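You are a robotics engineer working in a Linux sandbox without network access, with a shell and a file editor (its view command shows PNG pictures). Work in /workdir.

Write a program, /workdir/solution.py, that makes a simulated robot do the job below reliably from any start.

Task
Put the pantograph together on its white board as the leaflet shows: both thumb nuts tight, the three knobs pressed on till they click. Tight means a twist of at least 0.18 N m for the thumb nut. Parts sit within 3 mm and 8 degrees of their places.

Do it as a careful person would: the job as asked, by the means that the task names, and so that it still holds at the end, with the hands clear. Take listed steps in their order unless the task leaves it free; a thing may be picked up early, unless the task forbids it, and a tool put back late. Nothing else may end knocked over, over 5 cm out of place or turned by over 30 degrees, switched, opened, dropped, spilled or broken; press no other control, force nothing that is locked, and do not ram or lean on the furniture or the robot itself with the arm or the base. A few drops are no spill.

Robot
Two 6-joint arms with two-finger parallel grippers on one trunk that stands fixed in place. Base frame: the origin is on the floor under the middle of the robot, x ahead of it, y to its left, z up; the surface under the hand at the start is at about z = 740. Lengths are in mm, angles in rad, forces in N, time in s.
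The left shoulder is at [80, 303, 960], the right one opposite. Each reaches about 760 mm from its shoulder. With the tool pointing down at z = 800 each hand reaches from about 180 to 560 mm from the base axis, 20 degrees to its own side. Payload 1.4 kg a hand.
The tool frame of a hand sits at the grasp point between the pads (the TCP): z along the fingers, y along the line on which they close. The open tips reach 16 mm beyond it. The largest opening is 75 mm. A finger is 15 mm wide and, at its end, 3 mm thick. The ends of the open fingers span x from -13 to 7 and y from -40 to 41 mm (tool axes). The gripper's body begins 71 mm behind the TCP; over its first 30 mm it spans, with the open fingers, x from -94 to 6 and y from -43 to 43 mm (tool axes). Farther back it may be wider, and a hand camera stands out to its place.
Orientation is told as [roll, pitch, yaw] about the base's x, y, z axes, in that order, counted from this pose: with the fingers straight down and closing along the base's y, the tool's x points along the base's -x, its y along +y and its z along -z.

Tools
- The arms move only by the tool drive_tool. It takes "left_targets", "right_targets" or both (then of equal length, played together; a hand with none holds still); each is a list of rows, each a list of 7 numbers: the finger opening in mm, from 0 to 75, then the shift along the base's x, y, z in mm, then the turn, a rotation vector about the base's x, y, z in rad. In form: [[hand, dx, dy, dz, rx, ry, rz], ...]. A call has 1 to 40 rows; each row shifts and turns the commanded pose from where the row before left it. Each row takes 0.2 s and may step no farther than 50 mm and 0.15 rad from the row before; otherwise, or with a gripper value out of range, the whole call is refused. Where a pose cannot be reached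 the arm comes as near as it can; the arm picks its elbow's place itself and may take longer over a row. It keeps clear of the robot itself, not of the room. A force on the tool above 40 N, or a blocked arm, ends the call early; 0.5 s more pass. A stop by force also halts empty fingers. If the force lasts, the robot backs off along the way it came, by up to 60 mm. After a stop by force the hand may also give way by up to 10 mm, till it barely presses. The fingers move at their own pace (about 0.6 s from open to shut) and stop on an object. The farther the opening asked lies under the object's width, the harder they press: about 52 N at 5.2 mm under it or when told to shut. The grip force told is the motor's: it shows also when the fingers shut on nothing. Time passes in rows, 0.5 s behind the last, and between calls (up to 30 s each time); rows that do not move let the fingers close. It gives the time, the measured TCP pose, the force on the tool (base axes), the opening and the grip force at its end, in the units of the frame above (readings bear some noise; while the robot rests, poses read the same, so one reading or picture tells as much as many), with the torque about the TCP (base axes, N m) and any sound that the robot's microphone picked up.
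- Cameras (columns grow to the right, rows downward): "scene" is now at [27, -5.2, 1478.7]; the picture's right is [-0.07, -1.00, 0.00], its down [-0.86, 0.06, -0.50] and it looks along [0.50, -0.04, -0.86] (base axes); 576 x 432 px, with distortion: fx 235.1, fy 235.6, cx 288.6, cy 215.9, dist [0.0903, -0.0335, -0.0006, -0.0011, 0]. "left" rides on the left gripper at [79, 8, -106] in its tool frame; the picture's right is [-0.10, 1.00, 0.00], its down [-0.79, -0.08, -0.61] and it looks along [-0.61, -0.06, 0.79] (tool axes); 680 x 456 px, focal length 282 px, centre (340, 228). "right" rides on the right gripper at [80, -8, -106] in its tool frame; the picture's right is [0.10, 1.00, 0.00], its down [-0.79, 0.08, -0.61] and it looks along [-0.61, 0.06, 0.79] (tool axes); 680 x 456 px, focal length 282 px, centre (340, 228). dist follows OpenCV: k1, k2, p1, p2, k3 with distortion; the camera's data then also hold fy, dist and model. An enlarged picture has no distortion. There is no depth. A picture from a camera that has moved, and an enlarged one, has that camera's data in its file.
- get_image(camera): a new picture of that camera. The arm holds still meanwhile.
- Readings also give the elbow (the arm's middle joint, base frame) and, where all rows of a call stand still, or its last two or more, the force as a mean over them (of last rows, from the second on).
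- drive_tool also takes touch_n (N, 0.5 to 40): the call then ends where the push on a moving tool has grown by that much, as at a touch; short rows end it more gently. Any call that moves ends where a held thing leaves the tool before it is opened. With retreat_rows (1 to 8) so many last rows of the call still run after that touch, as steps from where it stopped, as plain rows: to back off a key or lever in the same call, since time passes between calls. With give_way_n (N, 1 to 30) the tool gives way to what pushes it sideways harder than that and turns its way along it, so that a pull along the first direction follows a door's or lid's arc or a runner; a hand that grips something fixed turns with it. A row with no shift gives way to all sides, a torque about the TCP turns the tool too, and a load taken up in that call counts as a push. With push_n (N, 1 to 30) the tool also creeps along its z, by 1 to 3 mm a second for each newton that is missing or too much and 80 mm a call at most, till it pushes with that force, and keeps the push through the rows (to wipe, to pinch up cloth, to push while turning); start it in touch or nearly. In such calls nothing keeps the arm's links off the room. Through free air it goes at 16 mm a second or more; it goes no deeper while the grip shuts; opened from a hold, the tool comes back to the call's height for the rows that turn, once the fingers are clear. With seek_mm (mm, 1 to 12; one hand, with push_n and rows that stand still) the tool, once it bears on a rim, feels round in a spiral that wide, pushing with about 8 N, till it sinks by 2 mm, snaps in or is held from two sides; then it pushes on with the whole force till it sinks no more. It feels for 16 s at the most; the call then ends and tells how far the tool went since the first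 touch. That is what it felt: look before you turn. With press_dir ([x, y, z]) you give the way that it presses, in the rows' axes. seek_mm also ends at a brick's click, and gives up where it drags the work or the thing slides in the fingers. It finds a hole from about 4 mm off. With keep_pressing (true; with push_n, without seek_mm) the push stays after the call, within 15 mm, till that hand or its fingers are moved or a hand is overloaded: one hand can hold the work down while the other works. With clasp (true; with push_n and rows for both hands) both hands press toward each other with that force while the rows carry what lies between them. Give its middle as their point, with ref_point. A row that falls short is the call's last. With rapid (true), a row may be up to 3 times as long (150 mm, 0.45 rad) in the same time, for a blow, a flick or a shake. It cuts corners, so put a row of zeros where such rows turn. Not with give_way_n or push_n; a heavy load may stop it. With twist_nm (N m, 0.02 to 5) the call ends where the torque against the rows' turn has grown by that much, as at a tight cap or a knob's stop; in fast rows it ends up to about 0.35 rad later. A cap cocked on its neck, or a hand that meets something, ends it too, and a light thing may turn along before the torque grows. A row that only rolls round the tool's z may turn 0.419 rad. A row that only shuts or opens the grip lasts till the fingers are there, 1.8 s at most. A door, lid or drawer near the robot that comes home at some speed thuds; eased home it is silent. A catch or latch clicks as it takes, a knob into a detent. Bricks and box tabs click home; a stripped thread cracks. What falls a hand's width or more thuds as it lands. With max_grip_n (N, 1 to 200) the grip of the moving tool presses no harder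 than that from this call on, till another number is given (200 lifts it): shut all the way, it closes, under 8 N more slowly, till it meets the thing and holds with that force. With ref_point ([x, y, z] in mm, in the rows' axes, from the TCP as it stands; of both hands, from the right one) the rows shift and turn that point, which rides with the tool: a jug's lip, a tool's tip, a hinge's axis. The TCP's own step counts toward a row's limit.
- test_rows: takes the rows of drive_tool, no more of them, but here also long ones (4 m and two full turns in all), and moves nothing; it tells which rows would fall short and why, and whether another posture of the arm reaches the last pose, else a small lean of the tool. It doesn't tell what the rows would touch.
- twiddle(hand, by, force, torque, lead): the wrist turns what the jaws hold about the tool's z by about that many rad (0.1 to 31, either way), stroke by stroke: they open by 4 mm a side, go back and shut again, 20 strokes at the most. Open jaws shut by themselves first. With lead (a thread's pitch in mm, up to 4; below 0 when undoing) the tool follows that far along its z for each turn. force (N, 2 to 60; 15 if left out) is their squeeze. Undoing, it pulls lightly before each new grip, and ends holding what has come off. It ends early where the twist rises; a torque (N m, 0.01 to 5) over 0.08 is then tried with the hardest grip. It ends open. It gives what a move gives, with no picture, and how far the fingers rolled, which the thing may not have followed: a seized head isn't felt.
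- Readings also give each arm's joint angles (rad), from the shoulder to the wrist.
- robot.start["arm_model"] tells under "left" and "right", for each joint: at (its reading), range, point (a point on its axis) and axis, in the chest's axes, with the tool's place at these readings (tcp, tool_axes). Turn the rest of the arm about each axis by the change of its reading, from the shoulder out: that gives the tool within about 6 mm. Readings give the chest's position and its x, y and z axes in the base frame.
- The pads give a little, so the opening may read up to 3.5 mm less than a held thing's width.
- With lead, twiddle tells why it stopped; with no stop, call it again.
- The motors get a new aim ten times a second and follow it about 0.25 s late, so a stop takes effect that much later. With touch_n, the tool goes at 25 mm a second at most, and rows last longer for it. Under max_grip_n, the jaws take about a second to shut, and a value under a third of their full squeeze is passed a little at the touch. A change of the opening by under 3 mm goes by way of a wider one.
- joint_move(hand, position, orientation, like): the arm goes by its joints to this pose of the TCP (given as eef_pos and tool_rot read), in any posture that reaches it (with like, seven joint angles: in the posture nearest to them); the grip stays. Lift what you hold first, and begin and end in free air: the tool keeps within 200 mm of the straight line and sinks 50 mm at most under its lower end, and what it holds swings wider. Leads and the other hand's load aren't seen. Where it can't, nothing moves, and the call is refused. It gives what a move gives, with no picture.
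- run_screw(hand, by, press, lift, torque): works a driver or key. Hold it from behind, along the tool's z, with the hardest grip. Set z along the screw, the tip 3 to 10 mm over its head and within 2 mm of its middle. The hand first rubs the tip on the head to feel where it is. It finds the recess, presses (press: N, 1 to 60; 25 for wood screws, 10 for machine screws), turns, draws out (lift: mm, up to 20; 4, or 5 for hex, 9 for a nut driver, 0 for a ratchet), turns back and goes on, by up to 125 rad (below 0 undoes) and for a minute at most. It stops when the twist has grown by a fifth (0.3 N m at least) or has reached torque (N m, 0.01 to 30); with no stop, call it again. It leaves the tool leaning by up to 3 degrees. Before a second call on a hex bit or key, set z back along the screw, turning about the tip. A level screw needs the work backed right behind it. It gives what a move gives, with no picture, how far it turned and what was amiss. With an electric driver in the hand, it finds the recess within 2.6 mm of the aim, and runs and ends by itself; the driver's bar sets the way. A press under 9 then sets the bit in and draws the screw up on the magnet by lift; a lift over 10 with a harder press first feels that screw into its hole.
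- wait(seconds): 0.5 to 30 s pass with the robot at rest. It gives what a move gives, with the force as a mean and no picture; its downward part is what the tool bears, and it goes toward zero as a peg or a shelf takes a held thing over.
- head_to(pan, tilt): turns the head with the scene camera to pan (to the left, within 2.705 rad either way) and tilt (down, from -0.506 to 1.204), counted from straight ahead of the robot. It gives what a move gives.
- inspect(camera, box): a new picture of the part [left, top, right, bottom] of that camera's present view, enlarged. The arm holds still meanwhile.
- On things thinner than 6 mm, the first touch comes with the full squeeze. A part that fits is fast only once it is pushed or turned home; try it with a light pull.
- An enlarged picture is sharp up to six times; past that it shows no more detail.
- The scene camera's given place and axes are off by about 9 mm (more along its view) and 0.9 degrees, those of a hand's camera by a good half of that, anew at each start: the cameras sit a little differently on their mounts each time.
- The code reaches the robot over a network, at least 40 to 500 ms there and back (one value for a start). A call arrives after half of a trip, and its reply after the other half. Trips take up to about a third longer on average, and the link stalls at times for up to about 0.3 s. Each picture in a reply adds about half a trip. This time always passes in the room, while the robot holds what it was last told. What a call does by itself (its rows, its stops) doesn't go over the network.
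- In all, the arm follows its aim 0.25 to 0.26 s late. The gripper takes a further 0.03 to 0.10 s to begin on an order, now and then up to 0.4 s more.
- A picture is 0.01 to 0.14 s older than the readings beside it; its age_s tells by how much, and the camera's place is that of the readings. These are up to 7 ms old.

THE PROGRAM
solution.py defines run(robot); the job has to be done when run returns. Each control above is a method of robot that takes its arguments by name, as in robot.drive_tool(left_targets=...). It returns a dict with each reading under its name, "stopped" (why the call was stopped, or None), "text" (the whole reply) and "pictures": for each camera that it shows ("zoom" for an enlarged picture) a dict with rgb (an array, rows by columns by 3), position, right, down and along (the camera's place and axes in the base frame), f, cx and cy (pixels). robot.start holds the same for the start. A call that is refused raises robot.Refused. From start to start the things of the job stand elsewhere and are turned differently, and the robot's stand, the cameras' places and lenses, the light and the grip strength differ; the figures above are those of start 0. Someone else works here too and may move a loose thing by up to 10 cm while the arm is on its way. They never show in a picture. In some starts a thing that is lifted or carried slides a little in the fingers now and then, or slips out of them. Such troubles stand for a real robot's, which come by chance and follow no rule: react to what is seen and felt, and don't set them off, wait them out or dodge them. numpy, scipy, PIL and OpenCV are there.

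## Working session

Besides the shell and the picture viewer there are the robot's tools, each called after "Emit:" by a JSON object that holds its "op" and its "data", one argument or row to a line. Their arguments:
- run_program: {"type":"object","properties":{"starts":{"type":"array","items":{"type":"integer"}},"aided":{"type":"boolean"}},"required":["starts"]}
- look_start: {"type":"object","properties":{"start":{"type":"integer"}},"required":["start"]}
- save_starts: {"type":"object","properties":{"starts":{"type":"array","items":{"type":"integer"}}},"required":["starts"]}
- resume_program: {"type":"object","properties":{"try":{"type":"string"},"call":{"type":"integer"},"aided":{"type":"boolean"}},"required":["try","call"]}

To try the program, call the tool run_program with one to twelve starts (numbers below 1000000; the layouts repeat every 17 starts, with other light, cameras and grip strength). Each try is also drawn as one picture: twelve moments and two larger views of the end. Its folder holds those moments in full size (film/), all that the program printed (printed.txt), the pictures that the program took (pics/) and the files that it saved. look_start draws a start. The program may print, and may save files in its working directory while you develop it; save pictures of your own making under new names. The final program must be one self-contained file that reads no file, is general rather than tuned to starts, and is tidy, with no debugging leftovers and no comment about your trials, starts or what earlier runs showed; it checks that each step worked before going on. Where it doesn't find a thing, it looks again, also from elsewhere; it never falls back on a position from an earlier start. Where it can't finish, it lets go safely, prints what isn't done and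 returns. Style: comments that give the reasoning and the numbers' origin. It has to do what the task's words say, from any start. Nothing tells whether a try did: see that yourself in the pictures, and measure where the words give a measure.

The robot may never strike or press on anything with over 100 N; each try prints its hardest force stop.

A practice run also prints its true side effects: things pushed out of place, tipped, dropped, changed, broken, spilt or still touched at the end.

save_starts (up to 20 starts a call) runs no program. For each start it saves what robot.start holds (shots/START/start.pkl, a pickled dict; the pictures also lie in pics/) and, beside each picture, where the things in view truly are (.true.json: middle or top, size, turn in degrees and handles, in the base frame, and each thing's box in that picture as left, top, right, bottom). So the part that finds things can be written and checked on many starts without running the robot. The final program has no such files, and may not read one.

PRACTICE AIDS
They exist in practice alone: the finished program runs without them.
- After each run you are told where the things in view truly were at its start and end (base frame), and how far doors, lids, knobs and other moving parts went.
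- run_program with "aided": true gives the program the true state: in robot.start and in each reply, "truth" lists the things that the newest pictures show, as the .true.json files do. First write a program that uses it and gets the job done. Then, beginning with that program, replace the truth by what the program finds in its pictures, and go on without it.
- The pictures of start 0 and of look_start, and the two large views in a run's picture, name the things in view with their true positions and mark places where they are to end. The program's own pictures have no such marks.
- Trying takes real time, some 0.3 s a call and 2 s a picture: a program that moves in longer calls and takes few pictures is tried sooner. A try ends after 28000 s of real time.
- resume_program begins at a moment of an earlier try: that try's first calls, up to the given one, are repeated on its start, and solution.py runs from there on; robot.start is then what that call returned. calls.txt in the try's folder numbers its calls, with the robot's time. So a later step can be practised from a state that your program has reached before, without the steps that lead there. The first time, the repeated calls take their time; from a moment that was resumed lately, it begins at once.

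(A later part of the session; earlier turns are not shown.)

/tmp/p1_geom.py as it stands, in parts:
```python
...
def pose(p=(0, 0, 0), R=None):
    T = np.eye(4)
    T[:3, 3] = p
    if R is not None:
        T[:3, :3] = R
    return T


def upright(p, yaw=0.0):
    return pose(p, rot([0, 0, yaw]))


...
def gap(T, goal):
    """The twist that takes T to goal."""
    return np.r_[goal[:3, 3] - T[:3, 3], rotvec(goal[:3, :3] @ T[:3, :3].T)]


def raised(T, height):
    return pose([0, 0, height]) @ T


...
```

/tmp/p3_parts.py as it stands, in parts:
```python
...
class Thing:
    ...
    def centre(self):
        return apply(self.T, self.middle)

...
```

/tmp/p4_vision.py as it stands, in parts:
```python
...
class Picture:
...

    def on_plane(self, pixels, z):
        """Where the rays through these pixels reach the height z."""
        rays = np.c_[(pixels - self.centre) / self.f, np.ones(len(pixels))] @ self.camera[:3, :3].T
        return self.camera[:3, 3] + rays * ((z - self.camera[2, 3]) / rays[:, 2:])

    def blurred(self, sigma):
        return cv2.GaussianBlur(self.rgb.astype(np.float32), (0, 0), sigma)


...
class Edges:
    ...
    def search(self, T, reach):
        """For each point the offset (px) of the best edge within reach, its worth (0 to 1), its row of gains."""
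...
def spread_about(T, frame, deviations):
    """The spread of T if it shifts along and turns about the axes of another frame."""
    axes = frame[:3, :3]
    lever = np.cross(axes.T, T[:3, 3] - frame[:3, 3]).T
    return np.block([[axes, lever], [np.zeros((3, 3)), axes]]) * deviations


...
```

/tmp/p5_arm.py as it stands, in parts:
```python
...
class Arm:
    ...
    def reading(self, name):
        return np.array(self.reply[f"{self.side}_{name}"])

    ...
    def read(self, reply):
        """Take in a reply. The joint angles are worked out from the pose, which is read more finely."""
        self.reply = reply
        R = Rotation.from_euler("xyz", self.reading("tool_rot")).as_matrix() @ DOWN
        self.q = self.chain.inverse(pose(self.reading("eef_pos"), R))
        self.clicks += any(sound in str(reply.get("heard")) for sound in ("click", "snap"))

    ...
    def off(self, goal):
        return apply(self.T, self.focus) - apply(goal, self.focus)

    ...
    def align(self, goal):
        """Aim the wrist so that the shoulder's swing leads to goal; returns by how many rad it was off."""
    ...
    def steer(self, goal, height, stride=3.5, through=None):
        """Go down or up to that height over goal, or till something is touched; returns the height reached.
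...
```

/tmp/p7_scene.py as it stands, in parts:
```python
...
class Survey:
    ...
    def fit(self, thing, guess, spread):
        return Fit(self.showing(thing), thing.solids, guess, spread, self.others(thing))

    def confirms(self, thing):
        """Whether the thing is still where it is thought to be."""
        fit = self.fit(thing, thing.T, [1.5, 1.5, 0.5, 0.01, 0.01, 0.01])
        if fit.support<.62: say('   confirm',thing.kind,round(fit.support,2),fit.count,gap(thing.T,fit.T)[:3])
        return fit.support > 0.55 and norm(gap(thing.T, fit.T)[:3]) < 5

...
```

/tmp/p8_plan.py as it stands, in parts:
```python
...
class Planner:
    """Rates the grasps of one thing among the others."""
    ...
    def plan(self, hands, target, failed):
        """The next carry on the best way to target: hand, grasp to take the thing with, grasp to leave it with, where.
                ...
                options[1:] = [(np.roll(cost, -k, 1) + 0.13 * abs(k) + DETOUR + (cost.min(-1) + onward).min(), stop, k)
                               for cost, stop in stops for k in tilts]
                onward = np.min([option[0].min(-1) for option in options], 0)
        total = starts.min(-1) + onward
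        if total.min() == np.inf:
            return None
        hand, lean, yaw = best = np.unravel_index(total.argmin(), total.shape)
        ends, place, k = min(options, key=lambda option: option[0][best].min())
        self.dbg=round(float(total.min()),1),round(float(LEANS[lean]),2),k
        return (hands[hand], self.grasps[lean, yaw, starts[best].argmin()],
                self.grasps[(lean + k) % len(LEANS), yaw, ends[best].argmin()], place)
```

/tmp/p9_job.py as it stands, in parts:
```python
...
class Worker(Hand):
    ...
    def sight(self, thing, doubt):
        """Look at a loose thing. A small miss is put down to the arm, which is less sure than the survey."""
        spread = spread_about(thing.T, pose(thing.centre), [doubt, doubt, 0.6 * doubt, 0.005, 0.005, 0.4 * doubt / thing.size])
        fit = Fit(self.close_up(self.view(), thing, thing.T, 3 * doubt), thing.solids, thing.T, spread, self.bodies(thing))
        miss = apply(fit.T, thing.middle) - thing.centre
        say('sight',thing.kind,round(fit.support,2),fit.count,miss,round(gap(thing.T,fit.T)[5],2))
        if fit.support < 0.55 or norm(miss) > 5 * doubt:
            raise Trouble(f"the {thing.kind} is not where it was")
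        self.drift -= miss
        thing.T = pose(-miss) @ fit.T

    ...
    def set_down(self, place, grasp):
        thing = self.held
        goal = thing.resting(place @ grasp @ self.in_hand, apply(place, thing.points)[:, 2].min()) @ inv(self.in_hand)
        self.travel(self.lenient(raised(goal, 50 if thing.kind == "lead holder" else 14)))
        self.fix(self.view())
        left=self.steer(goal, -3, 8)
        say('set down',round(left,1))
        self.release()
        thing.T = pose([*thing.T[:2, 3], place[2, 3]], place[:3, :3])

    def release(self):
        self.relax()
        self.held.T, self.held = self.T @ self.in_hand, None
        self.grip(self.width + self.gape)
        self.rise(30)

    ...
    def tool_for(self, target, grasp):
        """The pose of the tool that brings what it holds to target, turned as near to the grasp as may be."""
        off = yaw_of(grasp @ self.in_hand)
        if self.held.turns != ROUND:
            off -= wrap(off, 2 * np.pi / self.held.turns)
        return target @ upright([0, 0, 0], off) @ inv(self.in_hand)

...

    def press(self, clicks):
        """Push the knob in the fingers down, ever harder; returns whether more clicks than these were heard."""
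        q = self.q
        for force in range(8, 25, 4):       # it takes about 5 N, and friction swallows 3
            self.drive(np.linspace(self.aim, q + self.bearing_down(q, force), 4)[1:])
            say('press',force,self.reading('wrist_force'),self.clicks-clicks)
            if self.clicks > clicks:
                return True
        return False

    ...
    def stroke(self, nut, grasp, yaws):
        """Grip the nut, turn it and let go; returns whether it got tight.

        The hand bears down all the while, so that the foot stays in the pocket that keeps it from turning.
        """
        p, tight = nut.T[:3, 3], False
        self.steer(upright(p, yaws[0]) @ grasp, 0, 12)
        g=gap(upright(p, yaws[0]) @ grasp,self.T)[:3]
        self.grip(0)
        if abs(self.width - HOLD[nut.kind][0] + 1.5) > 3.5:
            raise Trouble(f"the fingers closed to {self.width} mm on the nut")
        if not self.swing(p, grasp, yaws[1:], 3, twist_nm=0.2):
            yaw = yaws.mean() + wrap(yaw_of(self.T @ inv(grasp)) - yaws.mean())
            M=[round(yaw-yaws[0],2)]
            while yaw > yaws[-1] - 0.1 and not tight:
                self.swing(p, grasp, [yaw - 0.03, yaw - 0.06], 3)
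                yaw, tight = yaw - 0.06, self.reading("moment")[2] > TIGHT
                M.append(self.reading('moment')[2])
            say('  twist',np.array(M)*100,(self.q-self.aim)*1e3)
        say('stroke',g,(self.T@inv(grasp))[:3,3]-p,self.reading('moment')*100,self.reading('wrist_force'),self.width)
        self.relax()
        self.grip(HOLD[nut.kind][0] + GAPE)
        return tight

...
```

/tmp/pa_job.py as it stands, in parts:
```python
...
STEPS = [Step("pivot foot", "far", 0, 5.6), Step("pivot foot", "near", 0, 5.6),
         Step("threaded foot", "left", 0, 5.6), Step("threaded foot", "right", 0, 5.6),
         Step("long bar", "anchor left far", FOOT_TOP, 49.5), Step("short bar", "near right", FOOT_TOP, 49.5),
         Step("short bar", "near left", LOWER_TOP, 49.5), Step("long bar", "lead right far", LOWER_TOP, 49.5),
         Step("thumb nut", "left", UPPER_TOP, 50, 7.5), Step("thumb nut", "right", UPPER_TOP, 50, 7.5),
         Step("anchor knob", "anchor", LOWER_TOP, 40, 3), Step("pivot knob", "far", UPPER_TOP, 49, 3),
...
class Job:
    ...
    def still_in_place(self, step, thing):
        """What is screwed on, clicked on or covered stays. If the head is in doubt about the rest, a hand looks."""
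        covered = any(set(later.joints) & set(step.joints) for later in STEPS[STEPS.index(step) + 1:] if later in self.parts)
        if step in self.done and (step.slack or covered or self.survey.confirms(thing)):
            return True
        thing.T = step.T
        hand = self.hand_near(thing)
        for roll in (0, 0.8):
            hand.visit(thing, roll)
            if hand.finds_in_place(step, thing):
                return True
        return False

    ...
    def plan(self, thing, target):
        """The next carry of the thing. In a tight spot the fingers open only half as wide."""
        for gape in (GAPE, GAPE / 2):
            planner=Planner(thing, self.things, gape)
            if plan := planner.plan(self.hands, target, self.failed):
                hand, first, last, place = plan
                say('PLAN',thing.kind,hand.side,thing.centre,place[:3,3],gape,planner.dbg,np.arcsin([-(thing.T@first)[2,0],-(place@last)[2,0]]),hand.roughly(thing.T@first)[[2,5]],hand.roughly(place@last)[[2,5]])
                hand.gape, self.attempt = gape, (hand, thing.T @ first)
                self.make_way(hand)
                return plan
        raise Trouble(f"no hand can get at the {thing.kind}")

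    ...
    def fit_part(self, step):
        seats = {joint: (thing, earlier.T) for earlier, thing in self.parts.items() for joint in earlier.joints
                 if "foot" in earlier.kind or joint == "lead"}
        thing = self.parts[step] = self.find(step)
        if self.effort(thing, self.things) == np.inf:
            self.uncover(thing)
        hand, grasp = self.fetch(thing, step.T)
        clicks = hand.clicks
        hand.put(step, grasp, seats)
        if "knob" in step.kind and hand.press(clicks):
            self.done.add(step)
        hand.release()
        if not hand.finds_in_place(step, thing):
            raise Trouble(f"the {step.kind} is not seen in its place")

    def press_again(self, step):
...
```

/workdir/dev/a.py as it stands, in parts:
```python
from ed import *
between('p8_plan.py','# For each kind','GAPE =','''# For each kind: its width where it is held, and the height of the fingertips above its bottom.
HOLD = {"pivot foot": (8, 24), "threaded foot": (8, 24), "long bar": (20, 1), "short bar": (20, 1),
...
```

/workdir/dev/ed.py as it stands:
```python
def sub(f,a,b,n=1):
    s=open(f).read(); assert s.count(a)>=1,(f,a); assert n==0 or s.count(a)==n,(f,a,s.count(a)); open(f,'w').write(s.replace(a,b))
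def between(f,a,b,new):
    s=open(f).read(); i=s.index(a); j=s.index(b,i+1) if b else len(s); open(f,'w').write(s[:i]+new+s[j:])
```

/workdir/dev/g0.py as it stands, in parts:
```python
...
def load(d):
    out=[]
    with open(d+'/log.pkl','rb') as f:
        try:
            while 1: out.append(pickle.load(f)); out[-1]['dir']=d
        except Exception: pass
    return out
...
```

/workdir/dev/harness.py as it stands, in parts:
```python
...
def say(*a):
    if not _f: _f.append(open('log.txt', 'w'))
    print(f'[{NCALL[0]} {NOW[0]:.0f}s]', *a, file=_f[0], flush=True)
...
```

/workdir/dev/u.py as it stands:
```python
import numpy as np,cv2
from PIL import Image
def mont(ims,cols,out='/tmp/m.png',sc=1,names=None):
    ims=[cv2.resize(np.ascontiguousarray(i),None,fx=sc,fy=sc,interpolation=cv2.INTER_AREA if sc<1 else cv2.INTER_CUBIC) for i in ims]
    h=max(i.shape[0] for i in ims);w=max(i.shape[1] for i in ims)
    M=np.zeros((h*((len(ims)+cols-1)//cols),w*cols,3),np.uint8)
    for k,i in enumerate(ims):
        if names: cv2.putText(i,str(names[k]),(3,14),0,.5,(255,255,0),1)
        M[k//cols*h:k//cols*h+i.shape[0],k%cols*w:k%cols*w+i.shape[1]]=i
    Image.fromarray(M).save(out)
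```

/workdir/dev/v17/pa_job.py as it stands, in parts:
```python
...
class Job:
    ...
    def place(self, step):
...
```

```bash
cd /workdir/dev; cat fin.py; cat ed.py; cat lg; cat ls.py; python3 fin.py 021 2>&1 | tail -30
```

```text
from g0 import *
import re
for d in sorted(glob.glob(f'/workdir/runs/0{sys.argv[1]}*')):
    L=load(d); N=np.r_[JOINT['lead'],0]
    F=[e for e in L if e['what']=='fit' and e['support']>.5 and len(e['pics'])==2]
    def last(kind,by,z):
        c=[e for e in F if e['kind']==kind and e['by']==by]
        if not c: return None
        T=c[-1]['T']
        P=[apply(T,[x,0,z])-N for x in ((-HOLE_PITCH,HOLE_PITCH) if 'bar' in kind else (0,))]
        return min(P,key=norm)[:2]
    tr=[t for e in L if e['what']=='call' for t in e['r'].get('truth') or []]
    g=lambda k:np.array([t for t in tr if t['name']==k][-1]['centre'][:2])
    print(d[-2:],'bar',last('long bar','look_at',9),last('long bar','target',9),'lead',last('lead holder','look_at',63),last('lead holder','target',63),'ring',last('ring weight','look_at',5),'true',g('lead holder')-g('anchor knob')+[0,311.3],g('ring weight')-g('anchor knob')+[0,311.3],[t for t in tr if t['name']=='lead holder'][-1].get('tilt'))
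def sub(f,a,b,n=1):
    s=open(f).read(); assert s.count(a)>=1,(f,a); assert n==0 or s.count(a)==n,(f,a,s.count(a)); open(f,'w').write(s.replace(a,b))
def between(f,a,b,new):
    s=open(f).read(); i=s.index(a); j=s.index(b,i+1) if b else len(s); open(f,'w').write(s[:i]+new+s[j:])
#!/bin/bash
awk -v a=$3 -v b=$4 '{n=substr($1,2)+0} n>=a && n<=b' /workdir/runs/0$1_*start$2/log.txt | sed 's/  */ /g; s/ [0-9]*s\]/]/' | grep -v "${5:-XXX}" | cut -c1-200
"""summary of a run's logs"""
import sys,glob,re,numpy as np
for d in sorted(glob.glob(f'/workdir/runs/{int(sys.argv[1]):03d}_*'),key=lambda d:int(re.search(r'start(\d+)',d)[1])):
    L=[re.sub(' +',' ',l.strip()) for l in open(d+'/log.txt')]; st=-1; pk={}; ms={}; ev=[]; low=[]
    for l in L:
        n=l.split()[0][1:] if l else ''
        if 'STATE' in l: st=int(l.split()[-1])
        if ' sits ' in l: pk[st]=pk.get(st,0)+1
        if ' aside ' in l: ms[st]=ms.get(st,0)+1
        if re.search('TROUBLE|STOP|SHORT|forget|NOT IN|Error|examine|DROP',l) or ('SOUND' in l and 'snap' not in l): ev.append(f'{n}/s{st} '+l.split('] ',1)[-1][:95])
        m=re.search(r'(sight|check|confirm) (\w+ \w+) ([\d.]+)',l)
        if m and float(m[3])<.62: low.append(f'{n}{m[1][:2]}:{m[2].split()[0][:4]}{m[2].split()[1][0]}{m[3][1:]}')
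        m=re.search(r'measure \[(.*?)\]',l)
        if m and max(eval('['+m[1]+']'))<.6: low.append(f'{n}me:s{st}{str(max(eval("["+m[1]+"]")))[1:]}')
    print(d.split('_')[-1],L[-1].split('.')[0],'sits',{k:v for k,v in pk.items() if v>1},'looks',''.join(str(min(v,9)) for v in ms.values()),*low[:6])
    for e in ev[:int(sys.argv[2]) if len(sys.argv)>2 else 8]: print('     ',e)
```

```bash
cd /workdir; cat runs/021_start49/printed.txt | head -60; ls runs/021_start49 | grep -v '^p0' | head -40; df -h /workdir | tail -1; du -sh runs
```

```text
Trouble: the thumb nut is not where it was.
The pantograph is put together.
calls.txt
film
film.png
log.pkl
log.txt
p1012.png
p1013.png
p1015.png
p1016.png
p1017.png
p1018.png
p1019.png
p1020.png
pics
printed.txt
solution.py
state0_54.pkl
state10_800.pkl
state11_842.pkl
state12_882.pkl
state13_919.pkl
state14_973.pkl
state1_99.pkl
state2_148.pkl
state3_188.pkl
state4_228.pkl
state5_270.pkl
state6_316.pkl
state7_357.pkl
state8_407.pkl
state8_429.pkl
state9_628.pkl
/dev/vda        252G   13G   69G  16% /
12G	runs
```

```bash
cd /workdir/dev; python3 fin.py 21 2>&1 | sed 's/  */ /g' | tail -30; python3 - <<'E'
import sys; sys.argv=['x']
from g0 import *
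L=load('/workdir/runs/021_start49')
print([e for e in L if e['what']=='final'][-1]['truth'][:20])
E
```

```text
18 bar [0.7 0.3] [ 0.6 -0.3] lead [ 0.9 -0.8] [ 0.9 -0.8] ring [ 1.4 -0.4] true [1. 0.3] [2. 0.3] 0
22 bar [1.6 0.6] [1. 0.4] lead [ 1.2 -0.4] [ 0.9 -0.5] ring [ 0.7 -1.1] true [1. 0.3] [ 0. -0.7] 1
23 bar [ 0.7 -0.9] [0.5 1.9] lead [0.7 0.8] [0.5 0.7] ring [1. 0.5] true [1. 2.3] [1. 1.3] 1
29 bar [-0. 0.9] [0.1 0.8] lead [0.9 0.4] [0.8 0.2] ring [1.4 0.7] true [1. 1.3] [1. 1.3] 1
33 bar [ 0.9 -0.1] [-0. 0.8] lead [ 0.5 -0.3] [ 0.8 -0.2] ring [ 0.7 -0.7] true [1. 0.3] [1. 0.3] 0
34 bar [ 0.8 -0.1] [ 0.4 -0.4] lead [ 0.4 -0.3] [ 0.3 -0.3] ring [1.9 0. ] true [1. 1.3] [2. 1.3] 1
37 bar [1.2 0. ] [-0.1 1.4] lead [0.3 0.7] [0.5 0.8] ring [-1.1 0.5] true [0. 1.3] [-1. 1.3] 1
41 bar [0.1 0.8] [-0.2 1.3] lead [-0.4 1.1] [-0.3 1.2] ring [0.2 1.2] true [0. 2.3] [0. 2.3] 1
42 bar [ 0.9 -0.6] [-1.1 1.3] lead [-0.5 1. ] [-0.5 1.1] ring [0.5 0.9] true [0. 2.3] [1. 2.3] 1
44 bar [ 1.7 -1. ] [0.1 1.3] lead [0.4 0.7] [0.5 0.8] ring [1.1 1.1] true [0. 1.3] [1. 1.3] 0
47 bar [0.8 0.3] [-0.2 2.1] lead [-0.4 0.9] [-0.3 0.8] ring [0.3 1. ] true [0. 2.3] [0. 1.3] 0
49 bar [ 0.9 -1.3] [0.1 0.6] lead [ 0.9 -0.7] [ 0.8 -0.7] ring [2. 0.5] true [1. 0.3] [2. 1.3] 1
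[{'name': 'threaded foot', 'centre': [403.0, -37.0, 779.0], 'size': [22.0, 22.0, 50.0], 'yaw': 178.0, 'tilt': 0, 'foot_top_z': [754.0, 804.0]}, {'name': 'threaded foot', 'centre': [403.0, 118.0, 779.0], 'size': [22.0, 22.0, 50.0], 'yaw': -3.0, 'tilt': 0, 'foot_top_z': [754.0, 804.0]}, {'name': 'pivot foot', 'centre': [497.0, 40.0, 779.0], 'size': [22.0, 22.0, 49.0], 'yaw': -90.0, 'tilt': 0, 'foot_top_z': [754.0, 803.0]}, {'name': 'pivot foot', 'centre': [309.0, 40.0, 779.0], 'size': [22.0, 22.0, 49.0], 'yaw': 90.0, 'tilt': 0, 'foot_top_z': [754.0, 803.0]}, {'name': 'long bar', 'centre': [403.0, 117.0, 779.0], 'size': [272.0, 20.0, 9.0], 'yaw': -40.0, 'tilt': 0, 'foot_top_z': [774.0, 783.0]}, {'name': 'short bar', 'centre': [356.0, 1.0, 778.0], 'size': [150.0, 20.0, 9.0], 'yaw': -39.0, 'tilt': 0, 'foot_top_z': [774.0, 783.0]}, {'name': 'long bar', 'centre': [403.0, -38.0, 787.0], 'size': [272.0, 20.0, 9.0], 'yaw': 40.0, 'tilt': 0, 'foot_top_z': [782.0, 792.0]}, {'name': 'short bar', 'centre': [355.0, 79.0, 788.0], 'size': [150.0, 20.0, 9.0], 'yaw': 39.0, 'tilt': 0, 'foot_top_z': [783.0, 792.0]}, {'name': 'lead holder', 'centre': [310.0, -116.0, 789.0], 'size': [16.0, 16.0, 71.0], 'yaw': -40.0, 'tilt': 1, 'foot_top_z': [754.0, 825.0]}, {'name': 'ring weight', 'centre': [311.0, -115.0, 817.0], 'size': [26.0, 26.0, 10.0], 'yaw': 22.0, 'tilt': 1, 'foot_top_z': [811.0, 822.0]}, {'name': 'thumb nut', 'centre': [403.0, -38.0, 800.0], 'size': [27.0, 27.0, 16.0], 'yaw': 73.0, 'tilt': 0, 'foot_top_z': [792.0, 808.0]}, {'name': 'thumb nut', 'centre': [403.0, 118.0, 800.0], 'size': [27.0, 27.0, 16.0], 'yaw': -58.0, 'tilt': 0, 'foot_top_z': [792.0, 808.0]}, {'name': 'pivot knob', 'centre': [309.0, 40.0, 801.0], 'size': [20.0, 20.0, 18.0], 'yaw': -150.0, 'tilt': 0, 'foot_top_z': [792.0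, 810.0]}, {'name': 'pivot knob', 'centre': [497.0, 40.0, 801.0], 'size': [20.0, 20.0, 18.0], 'yaw': 55.0, 'tilt': 0, 'foot_top_z': [792.0, 810.0]}, {'name': 'anchor knob', 'centre': [309.0, 195.0, 792.0], 'size': [27.0, 27.0, 18.0], 'yaw': 154.0, 'tilt': 0, 'foot_top_z': [783.0, 801.0]}, {'name': 'brass collar', 'centre': [317.0, 720.0, 744.0], 'size': [38.0, 38.0, 9.0], 'yaw': 63.0, 'tilt': 0, 'foot_top_z': [740.0, 749.0]}]
```

```bash
cd /workdir/runs; for d in 021_*; do echo "== $d"; awk '/STATE 14/{f=1} f' $d/log.txt | grep -E 'PLAN|sits|measure|check' | tail -4 | sed 's/  */ /g' | cut -c1-130; done
```

```text
== 021_start18
[1193 1964s] measure [0.98] 358 [-0.2 0. 0.3 13.9 3. -0.7] 24.7
[1196 1968s] measure [0.98] 358 [-0. -0. 0. 1.7 -0.1 0.3] 24.7
[1206 1978s] sits (0, 0) [ 1.2 1.1 -0.9] [-2.5 16.6 1.7]
[1211 1982s] check ring weight 0.65 417 [ 1.4 -0.4 -1.5 -4.1 6.3 0. ]
== 021_start22
[964 1643s] PLAN ring weight right [ -38.9 -271.8 -8.9] [ -88. -155.6 58. ] 16.0 (1.5, 0.22, 0) [0.2 0.2] [ 2. -0.4] [2. 0.]
[979 1672s] measure [0.97] 358 [-0.8 0.1 0.1 3.4 4.4 -0.5] 24.8
[989 1683s] sits (0, 0) [ 0.2 0.5 -1. ] [-19.9 13.8 1.1]
[994 1688s] check ring weight 0.92 428 [ 0.7 -1.1 -0.9 7.2 -6.9 0. ]
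== 021_start23
[954 1462s] measure [0.96] 355 [-0.1 0.1 0.2 2.2 2.1 -0.2] 24.5
[957 1467s] measure [0.94] 355 [ 0. -0. -0.1 1.4 0.5 -0. ] 24.5
[967 1476s] sits (0, 0) [ 0.4 0.2 -1. ] [-16.6 12.1 -2.6]
[972 1481s] check ring weight 0.92 429 [ 0.9 0.5 -0.5 -7.8 14.7 0. ]
== 021_start29
[962 1551s] measure [0.93] 349 [-0.2 -0. 0.2 8.4 0.5 -0.5] 24.6
[965 1556s] measure [0.92] 348 [-0. -0. 0. 3.6 -1.2 0. ] 24.6
[976 1567s] sits (0, 0) [ 0.9 0. -0.9] [-13.5 18.7 -3.4]
[981 1572s] check ring weight 0.94 428 [ 1.4 0.7 -0.9 -6.8 10.1 0. ]
== 021_start33
[1083 1721s] measure [0.96] 357 [-0.1 0.2 0.1 7.3 -0. -0.6] 24.5
[1086 1725s] measure [0.92] 358 [ 0.1 -0.1 -0.2 3.1 2.4 -0.4] 24.5
[1095 1734s] sits (0, 0) [ 0.1 0.2 -1.1] [-15.2 8.2 0.6]
[1100 1739s] check ring weight 0.93 432 [ 0.7 -0.7 -0.7 -3.9 -1.2 0. ]
== 021_start34
[1019 1649s] measure [0.95] 352 [ 0.8 0.1 0. -3.8 -1.8 0.3] 24.6
[1022 1653s] measure [0.94] 352 [ 0. 0. 0. -0.4 0.2 0. ] 24.6
[1030 1662s] sits (0, 0) [ 1.6 0.9 -1. ] [-5.7 16.4 2.3]
[1035 1666s] check ring weight 0.93 444 [ 1.8 0. -0.5 -1.7 17. 0. ]
== 021_start37
[1050 1674s] measure [0.95] 349 [-0.9 -0. 0.1 13.8 -2.2 -0.8] 24.3
[1053 1678s] measure [0.94] 350 [ 0. 0. -0. -5.1 1.4 0.5] 24.3
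[1064 1691s] sits (0, 0) [-1.2 -0.4 -0.8] [-7.6 35.9 1.9]
[1069 1696s] check ring weight 0.92 437 [-1.1 0.5 -0.7 -4.3 -8.5 0. ]
== 021_start41
[993 1675s] PLAN ring weight right [ -3.4 -231.1 -9.1] [ -88. -155.6 58. ] 16.0 (1.5, 0.22, 0) [0.2 0.2] [ 1.9 -0.4] [1.9 0.1]
[1009 1709s] measure [0.89] 368 [-0.3 0. 0.3 -5.2 -2.1 0.5] 24.6
[1024 1726s] sits (0, 0) [ 0.2 0.9 -0.7] [-12.1 17. 1.6]
[1029 1731s] check ring weight 0.9 428 [ 0.1 1.1 -0.5 -13.8 10.1 0. ]
== 021_start42
[1065 1730s] measure [0.91] 358 [-0. 0.1 -0.4 9.8 3.1 -0.8] 24.6
[1068 1735s] measure [0.89] 357 [-0. 0. 0. -1.6 2.7 0.3] 24.6
[1078 1748s] sits (0, 0) [ 0.9 0.1 -0.7] [-16.2 25.5 -3.8]
[1083 1753s] check ring weight 0.93 441 [ 0.4 0.9 0.3 -9.4 17.3 0. ]
== 021_start44
[1003 1619s] PLAN ring weight right [-102.1 -77.6 5. ] [ -88. -155.6 58. ] 16.0 (1.5, 0.22, 0) [0.2 0.2] [1.8 0.1] [1.9 0. ]
[1019 1649s] measure [0.96] 357 [-0.5 0. -0.1 -2.6 -0.2 0.2] 24.5
[1028 1659s] sits (0, 0) [ 0.5 0.3 -1. ] [-6.8 18.2 0.7]
[1033 1664s] check ring weight 0.91 427 [ 1.1 1.1 -1.2 -0.2 -0.6 0. ]
== 021_start47
[1168 2094s] measure [0.94] 356 [-0.3 -0.1 0.5 4.3 2. -0.6] 24.1
[1171 2100s] measure [0.93] 356 [-0.1 0. 0.2 -2.7 0. 0.4] 24.1
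[1182 2115s] sits (0, 0) [ 1. 0.5 -1.3] [-12. 15.1 1.7]
[1187 2120s] check ring weight 0.89 418 [ 0.3 1. -1.3 -2.2 -1.7 0. ]
== 021_start49
[973 1589s] PLAN ring weight right [-146.2 -257.6 -9.1] [ -88. -155.6 58. ] 16.0 (2.1, 0.22, 0) [0.2 0.2] [ 2.7 -1.1] [ 2.2 -0. ]
[997 1633s] measure [0.96] 351 [-0.1 -0.1 -0. 3. 1.1 -0.1] 24.2
[1008 1646s] sits (0, 0) [ 1.4 0.5 -0.9] [-20.8 16. -3.3]
[1013 1651s] check ring weight 0.9 435 [ 2. 0.4 -0.4 -15.4 9.1 0. ]
```

```bash
cd /workdir/dev; python3 - <<'E'
from ed import *
sub('p9_job.py','''    def press(self, clicks):''','''    def centre(self, step, grasp):
        """Lift the seated thing just clear, and use its play to bring it nearer to its place."""
        goal = self.tool_for(step.T, grasp)
        self.align(raised(goal, self.steer(goal, 1)))
        say('centred',self.off(goal))

    def press(self, clicks):''')
sub('pa_job.py','''            self.done.add(step)
        hand.release()
''','''            self.done.add(step)
        if step.kind == "ring weight":      # under it the play of foot, bar and lead holder adds up
            hand.centre(step, grasp)
        hand.release()
''')
sub('p9_job.py','''        left=self.steer(goal, -3, 8)
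        say('set down',round(left,1))''','''        self.steer(goal, -3, 8)
        say('set down',self.off(goal))''')
sub('p9_job.py','''        g=gap(upright(p, yaws[0]) @ grasp,self.T)[:3]
''','''        g=gap(upright(p, yaws[0]) @ grasp,self.T)[:3] #D
''')
sub('p9_job.py','''M=[round(yaw-yaws[0],2)]''','''M=[round(yaw-yaws[0],2)] #D''')
sub('p9_job.py','''M.append(self.reading('moment')[2])''','''M.append(self.reading('moment')[2]) #D''')
sub('pa_job.py','''            planner=Planner(thing, self.things, gape)
            if plan := planner.plan(self.hands, target, self.failed):''','''            if plan := Planner(thing, self.things, gape).plan(self.hands, target, self.failed):''')
sub('pa_job.py','planner.dbg','Planner.dbg')
sub('p8_plan.py','self.dbg=round','Planner.dbg=round')
sub('p7_scene.py',"gap(thing.T,fit.T)[:3])\n        return","gap(thing.T,fit.T)[:3]) #D\n        return")
E
cat > mkfinal.py <<'E'
import glob,re,ast
src=''.join(open(f).read() for f in sorted(glob.glob('/workdir/dev/p[1-9a-f]_*.py')))
out=[l for l in src.split('\n') if not re.search(r'^\s*say\(|^\s*save\(self\)|\.dbg=|#D$',l)]
s='\n'.join(out).rstrip()+'\n'
t=ast.parse(s); open('/workdir/dev/final.py','w').write(s)
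assert not re.search(r'\bsay\b\(|dbg',s)
for i,l in enumerate(out):
    if len(l)>124: print(i+1,len(l),l[:70])
# unused names
for f in ast.walk(t):
    if isinstance(f,ast.FunctionDef):
        st={n.id for n in ast.walk(f) if isinstance(n,ast.Name) and isinstance(n.ctx,ast.Store)}|{a.arg for a in f.args.args}
        ld={n.id for n in ast.walk(f) if isinstance(n,ast.Name) and isinstance(n.ctx,ast.Load)}
        if st-ld-{'_','self'}: print('unused in',f.name,st-ld-{'_','self'})
ld={n.id for n in ast.walk(t) if isinstance(n,ast.Name) and isinstance(n.ctx,ast.Load)}|{n.attr for n in ast.walk(t) if isinstance(n,ast.Attribute) and isinstance(n.ctx,ast.Load)}
df={n.name for n in ast.walk(t) if isinstance(n,(ast.FunctionDef,ast.ClassDef))}|{n.id for n in ast.walk(t) if isinstance(n,ast.Name) and isinstance(n.ctx,ast.Store)}|{n.attr for n in ast.walk(t) if isinstance(n,ast.Attribute) and isinstance(n.ctx,ast.Store)}
print('never read:',df-ld); print(len(out),'lines')
E
python3 mkfinal.py; ./mk.sh
```

```text
1393 127         spread = spread_about(thing.T, pose(thing.centre), [doubt, dou
1705 125         covered = any(set(later.joints) & set(step.joints) for later i
unused in plan {'last', 'place'}
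never read: {'on_plane', '_'}
1886 lines
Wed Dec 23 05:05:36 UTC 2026
```

```bash
cd /workdir/dev; grep -ln on_plane *.py; python3 - <<'E'
from ed import *
between('p4_vision.py','    def on_plane(','    def blurred(','')
sub('p9_job.py','''        spread = spread_about(thing.T, pose(thing.centre), [doubt, doubt, 0.6 * doubt, 0.005, 0.005, 0.4 * doubt / thing.size])
''','''        deviations = [doubt, doubt, 0.6 * doubt, 0.005, 0.005, 0.4 * doubt / thing.size]
        spread = spread_about(thing.T, pose(thing.centre), deviations)
''')
sub('pa_job.py','''        covered = any(set(later.joints) & set(step.joints) for later in STEPS[STEPS.index(step) + 1:] if later in self.parts)
''','''        later = [other for other in STEPS[STEPS.index(step) + 1:] if other in self.parts]
        covered = any(set(other.joints) & set(step.joints) for other in later)
''')
sub('pa_job.py','''                hand, first, last, place = plan
''','''                hand, first, _, _ = plan
                last, place = plan[2:] #D
''')
E
python3 mkfinal.py; ./mk.sh
```

```text
final.py
g1.py
p4_vision.py
never read: {'_'}
1883 lines
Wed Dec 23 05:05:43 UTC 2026
```

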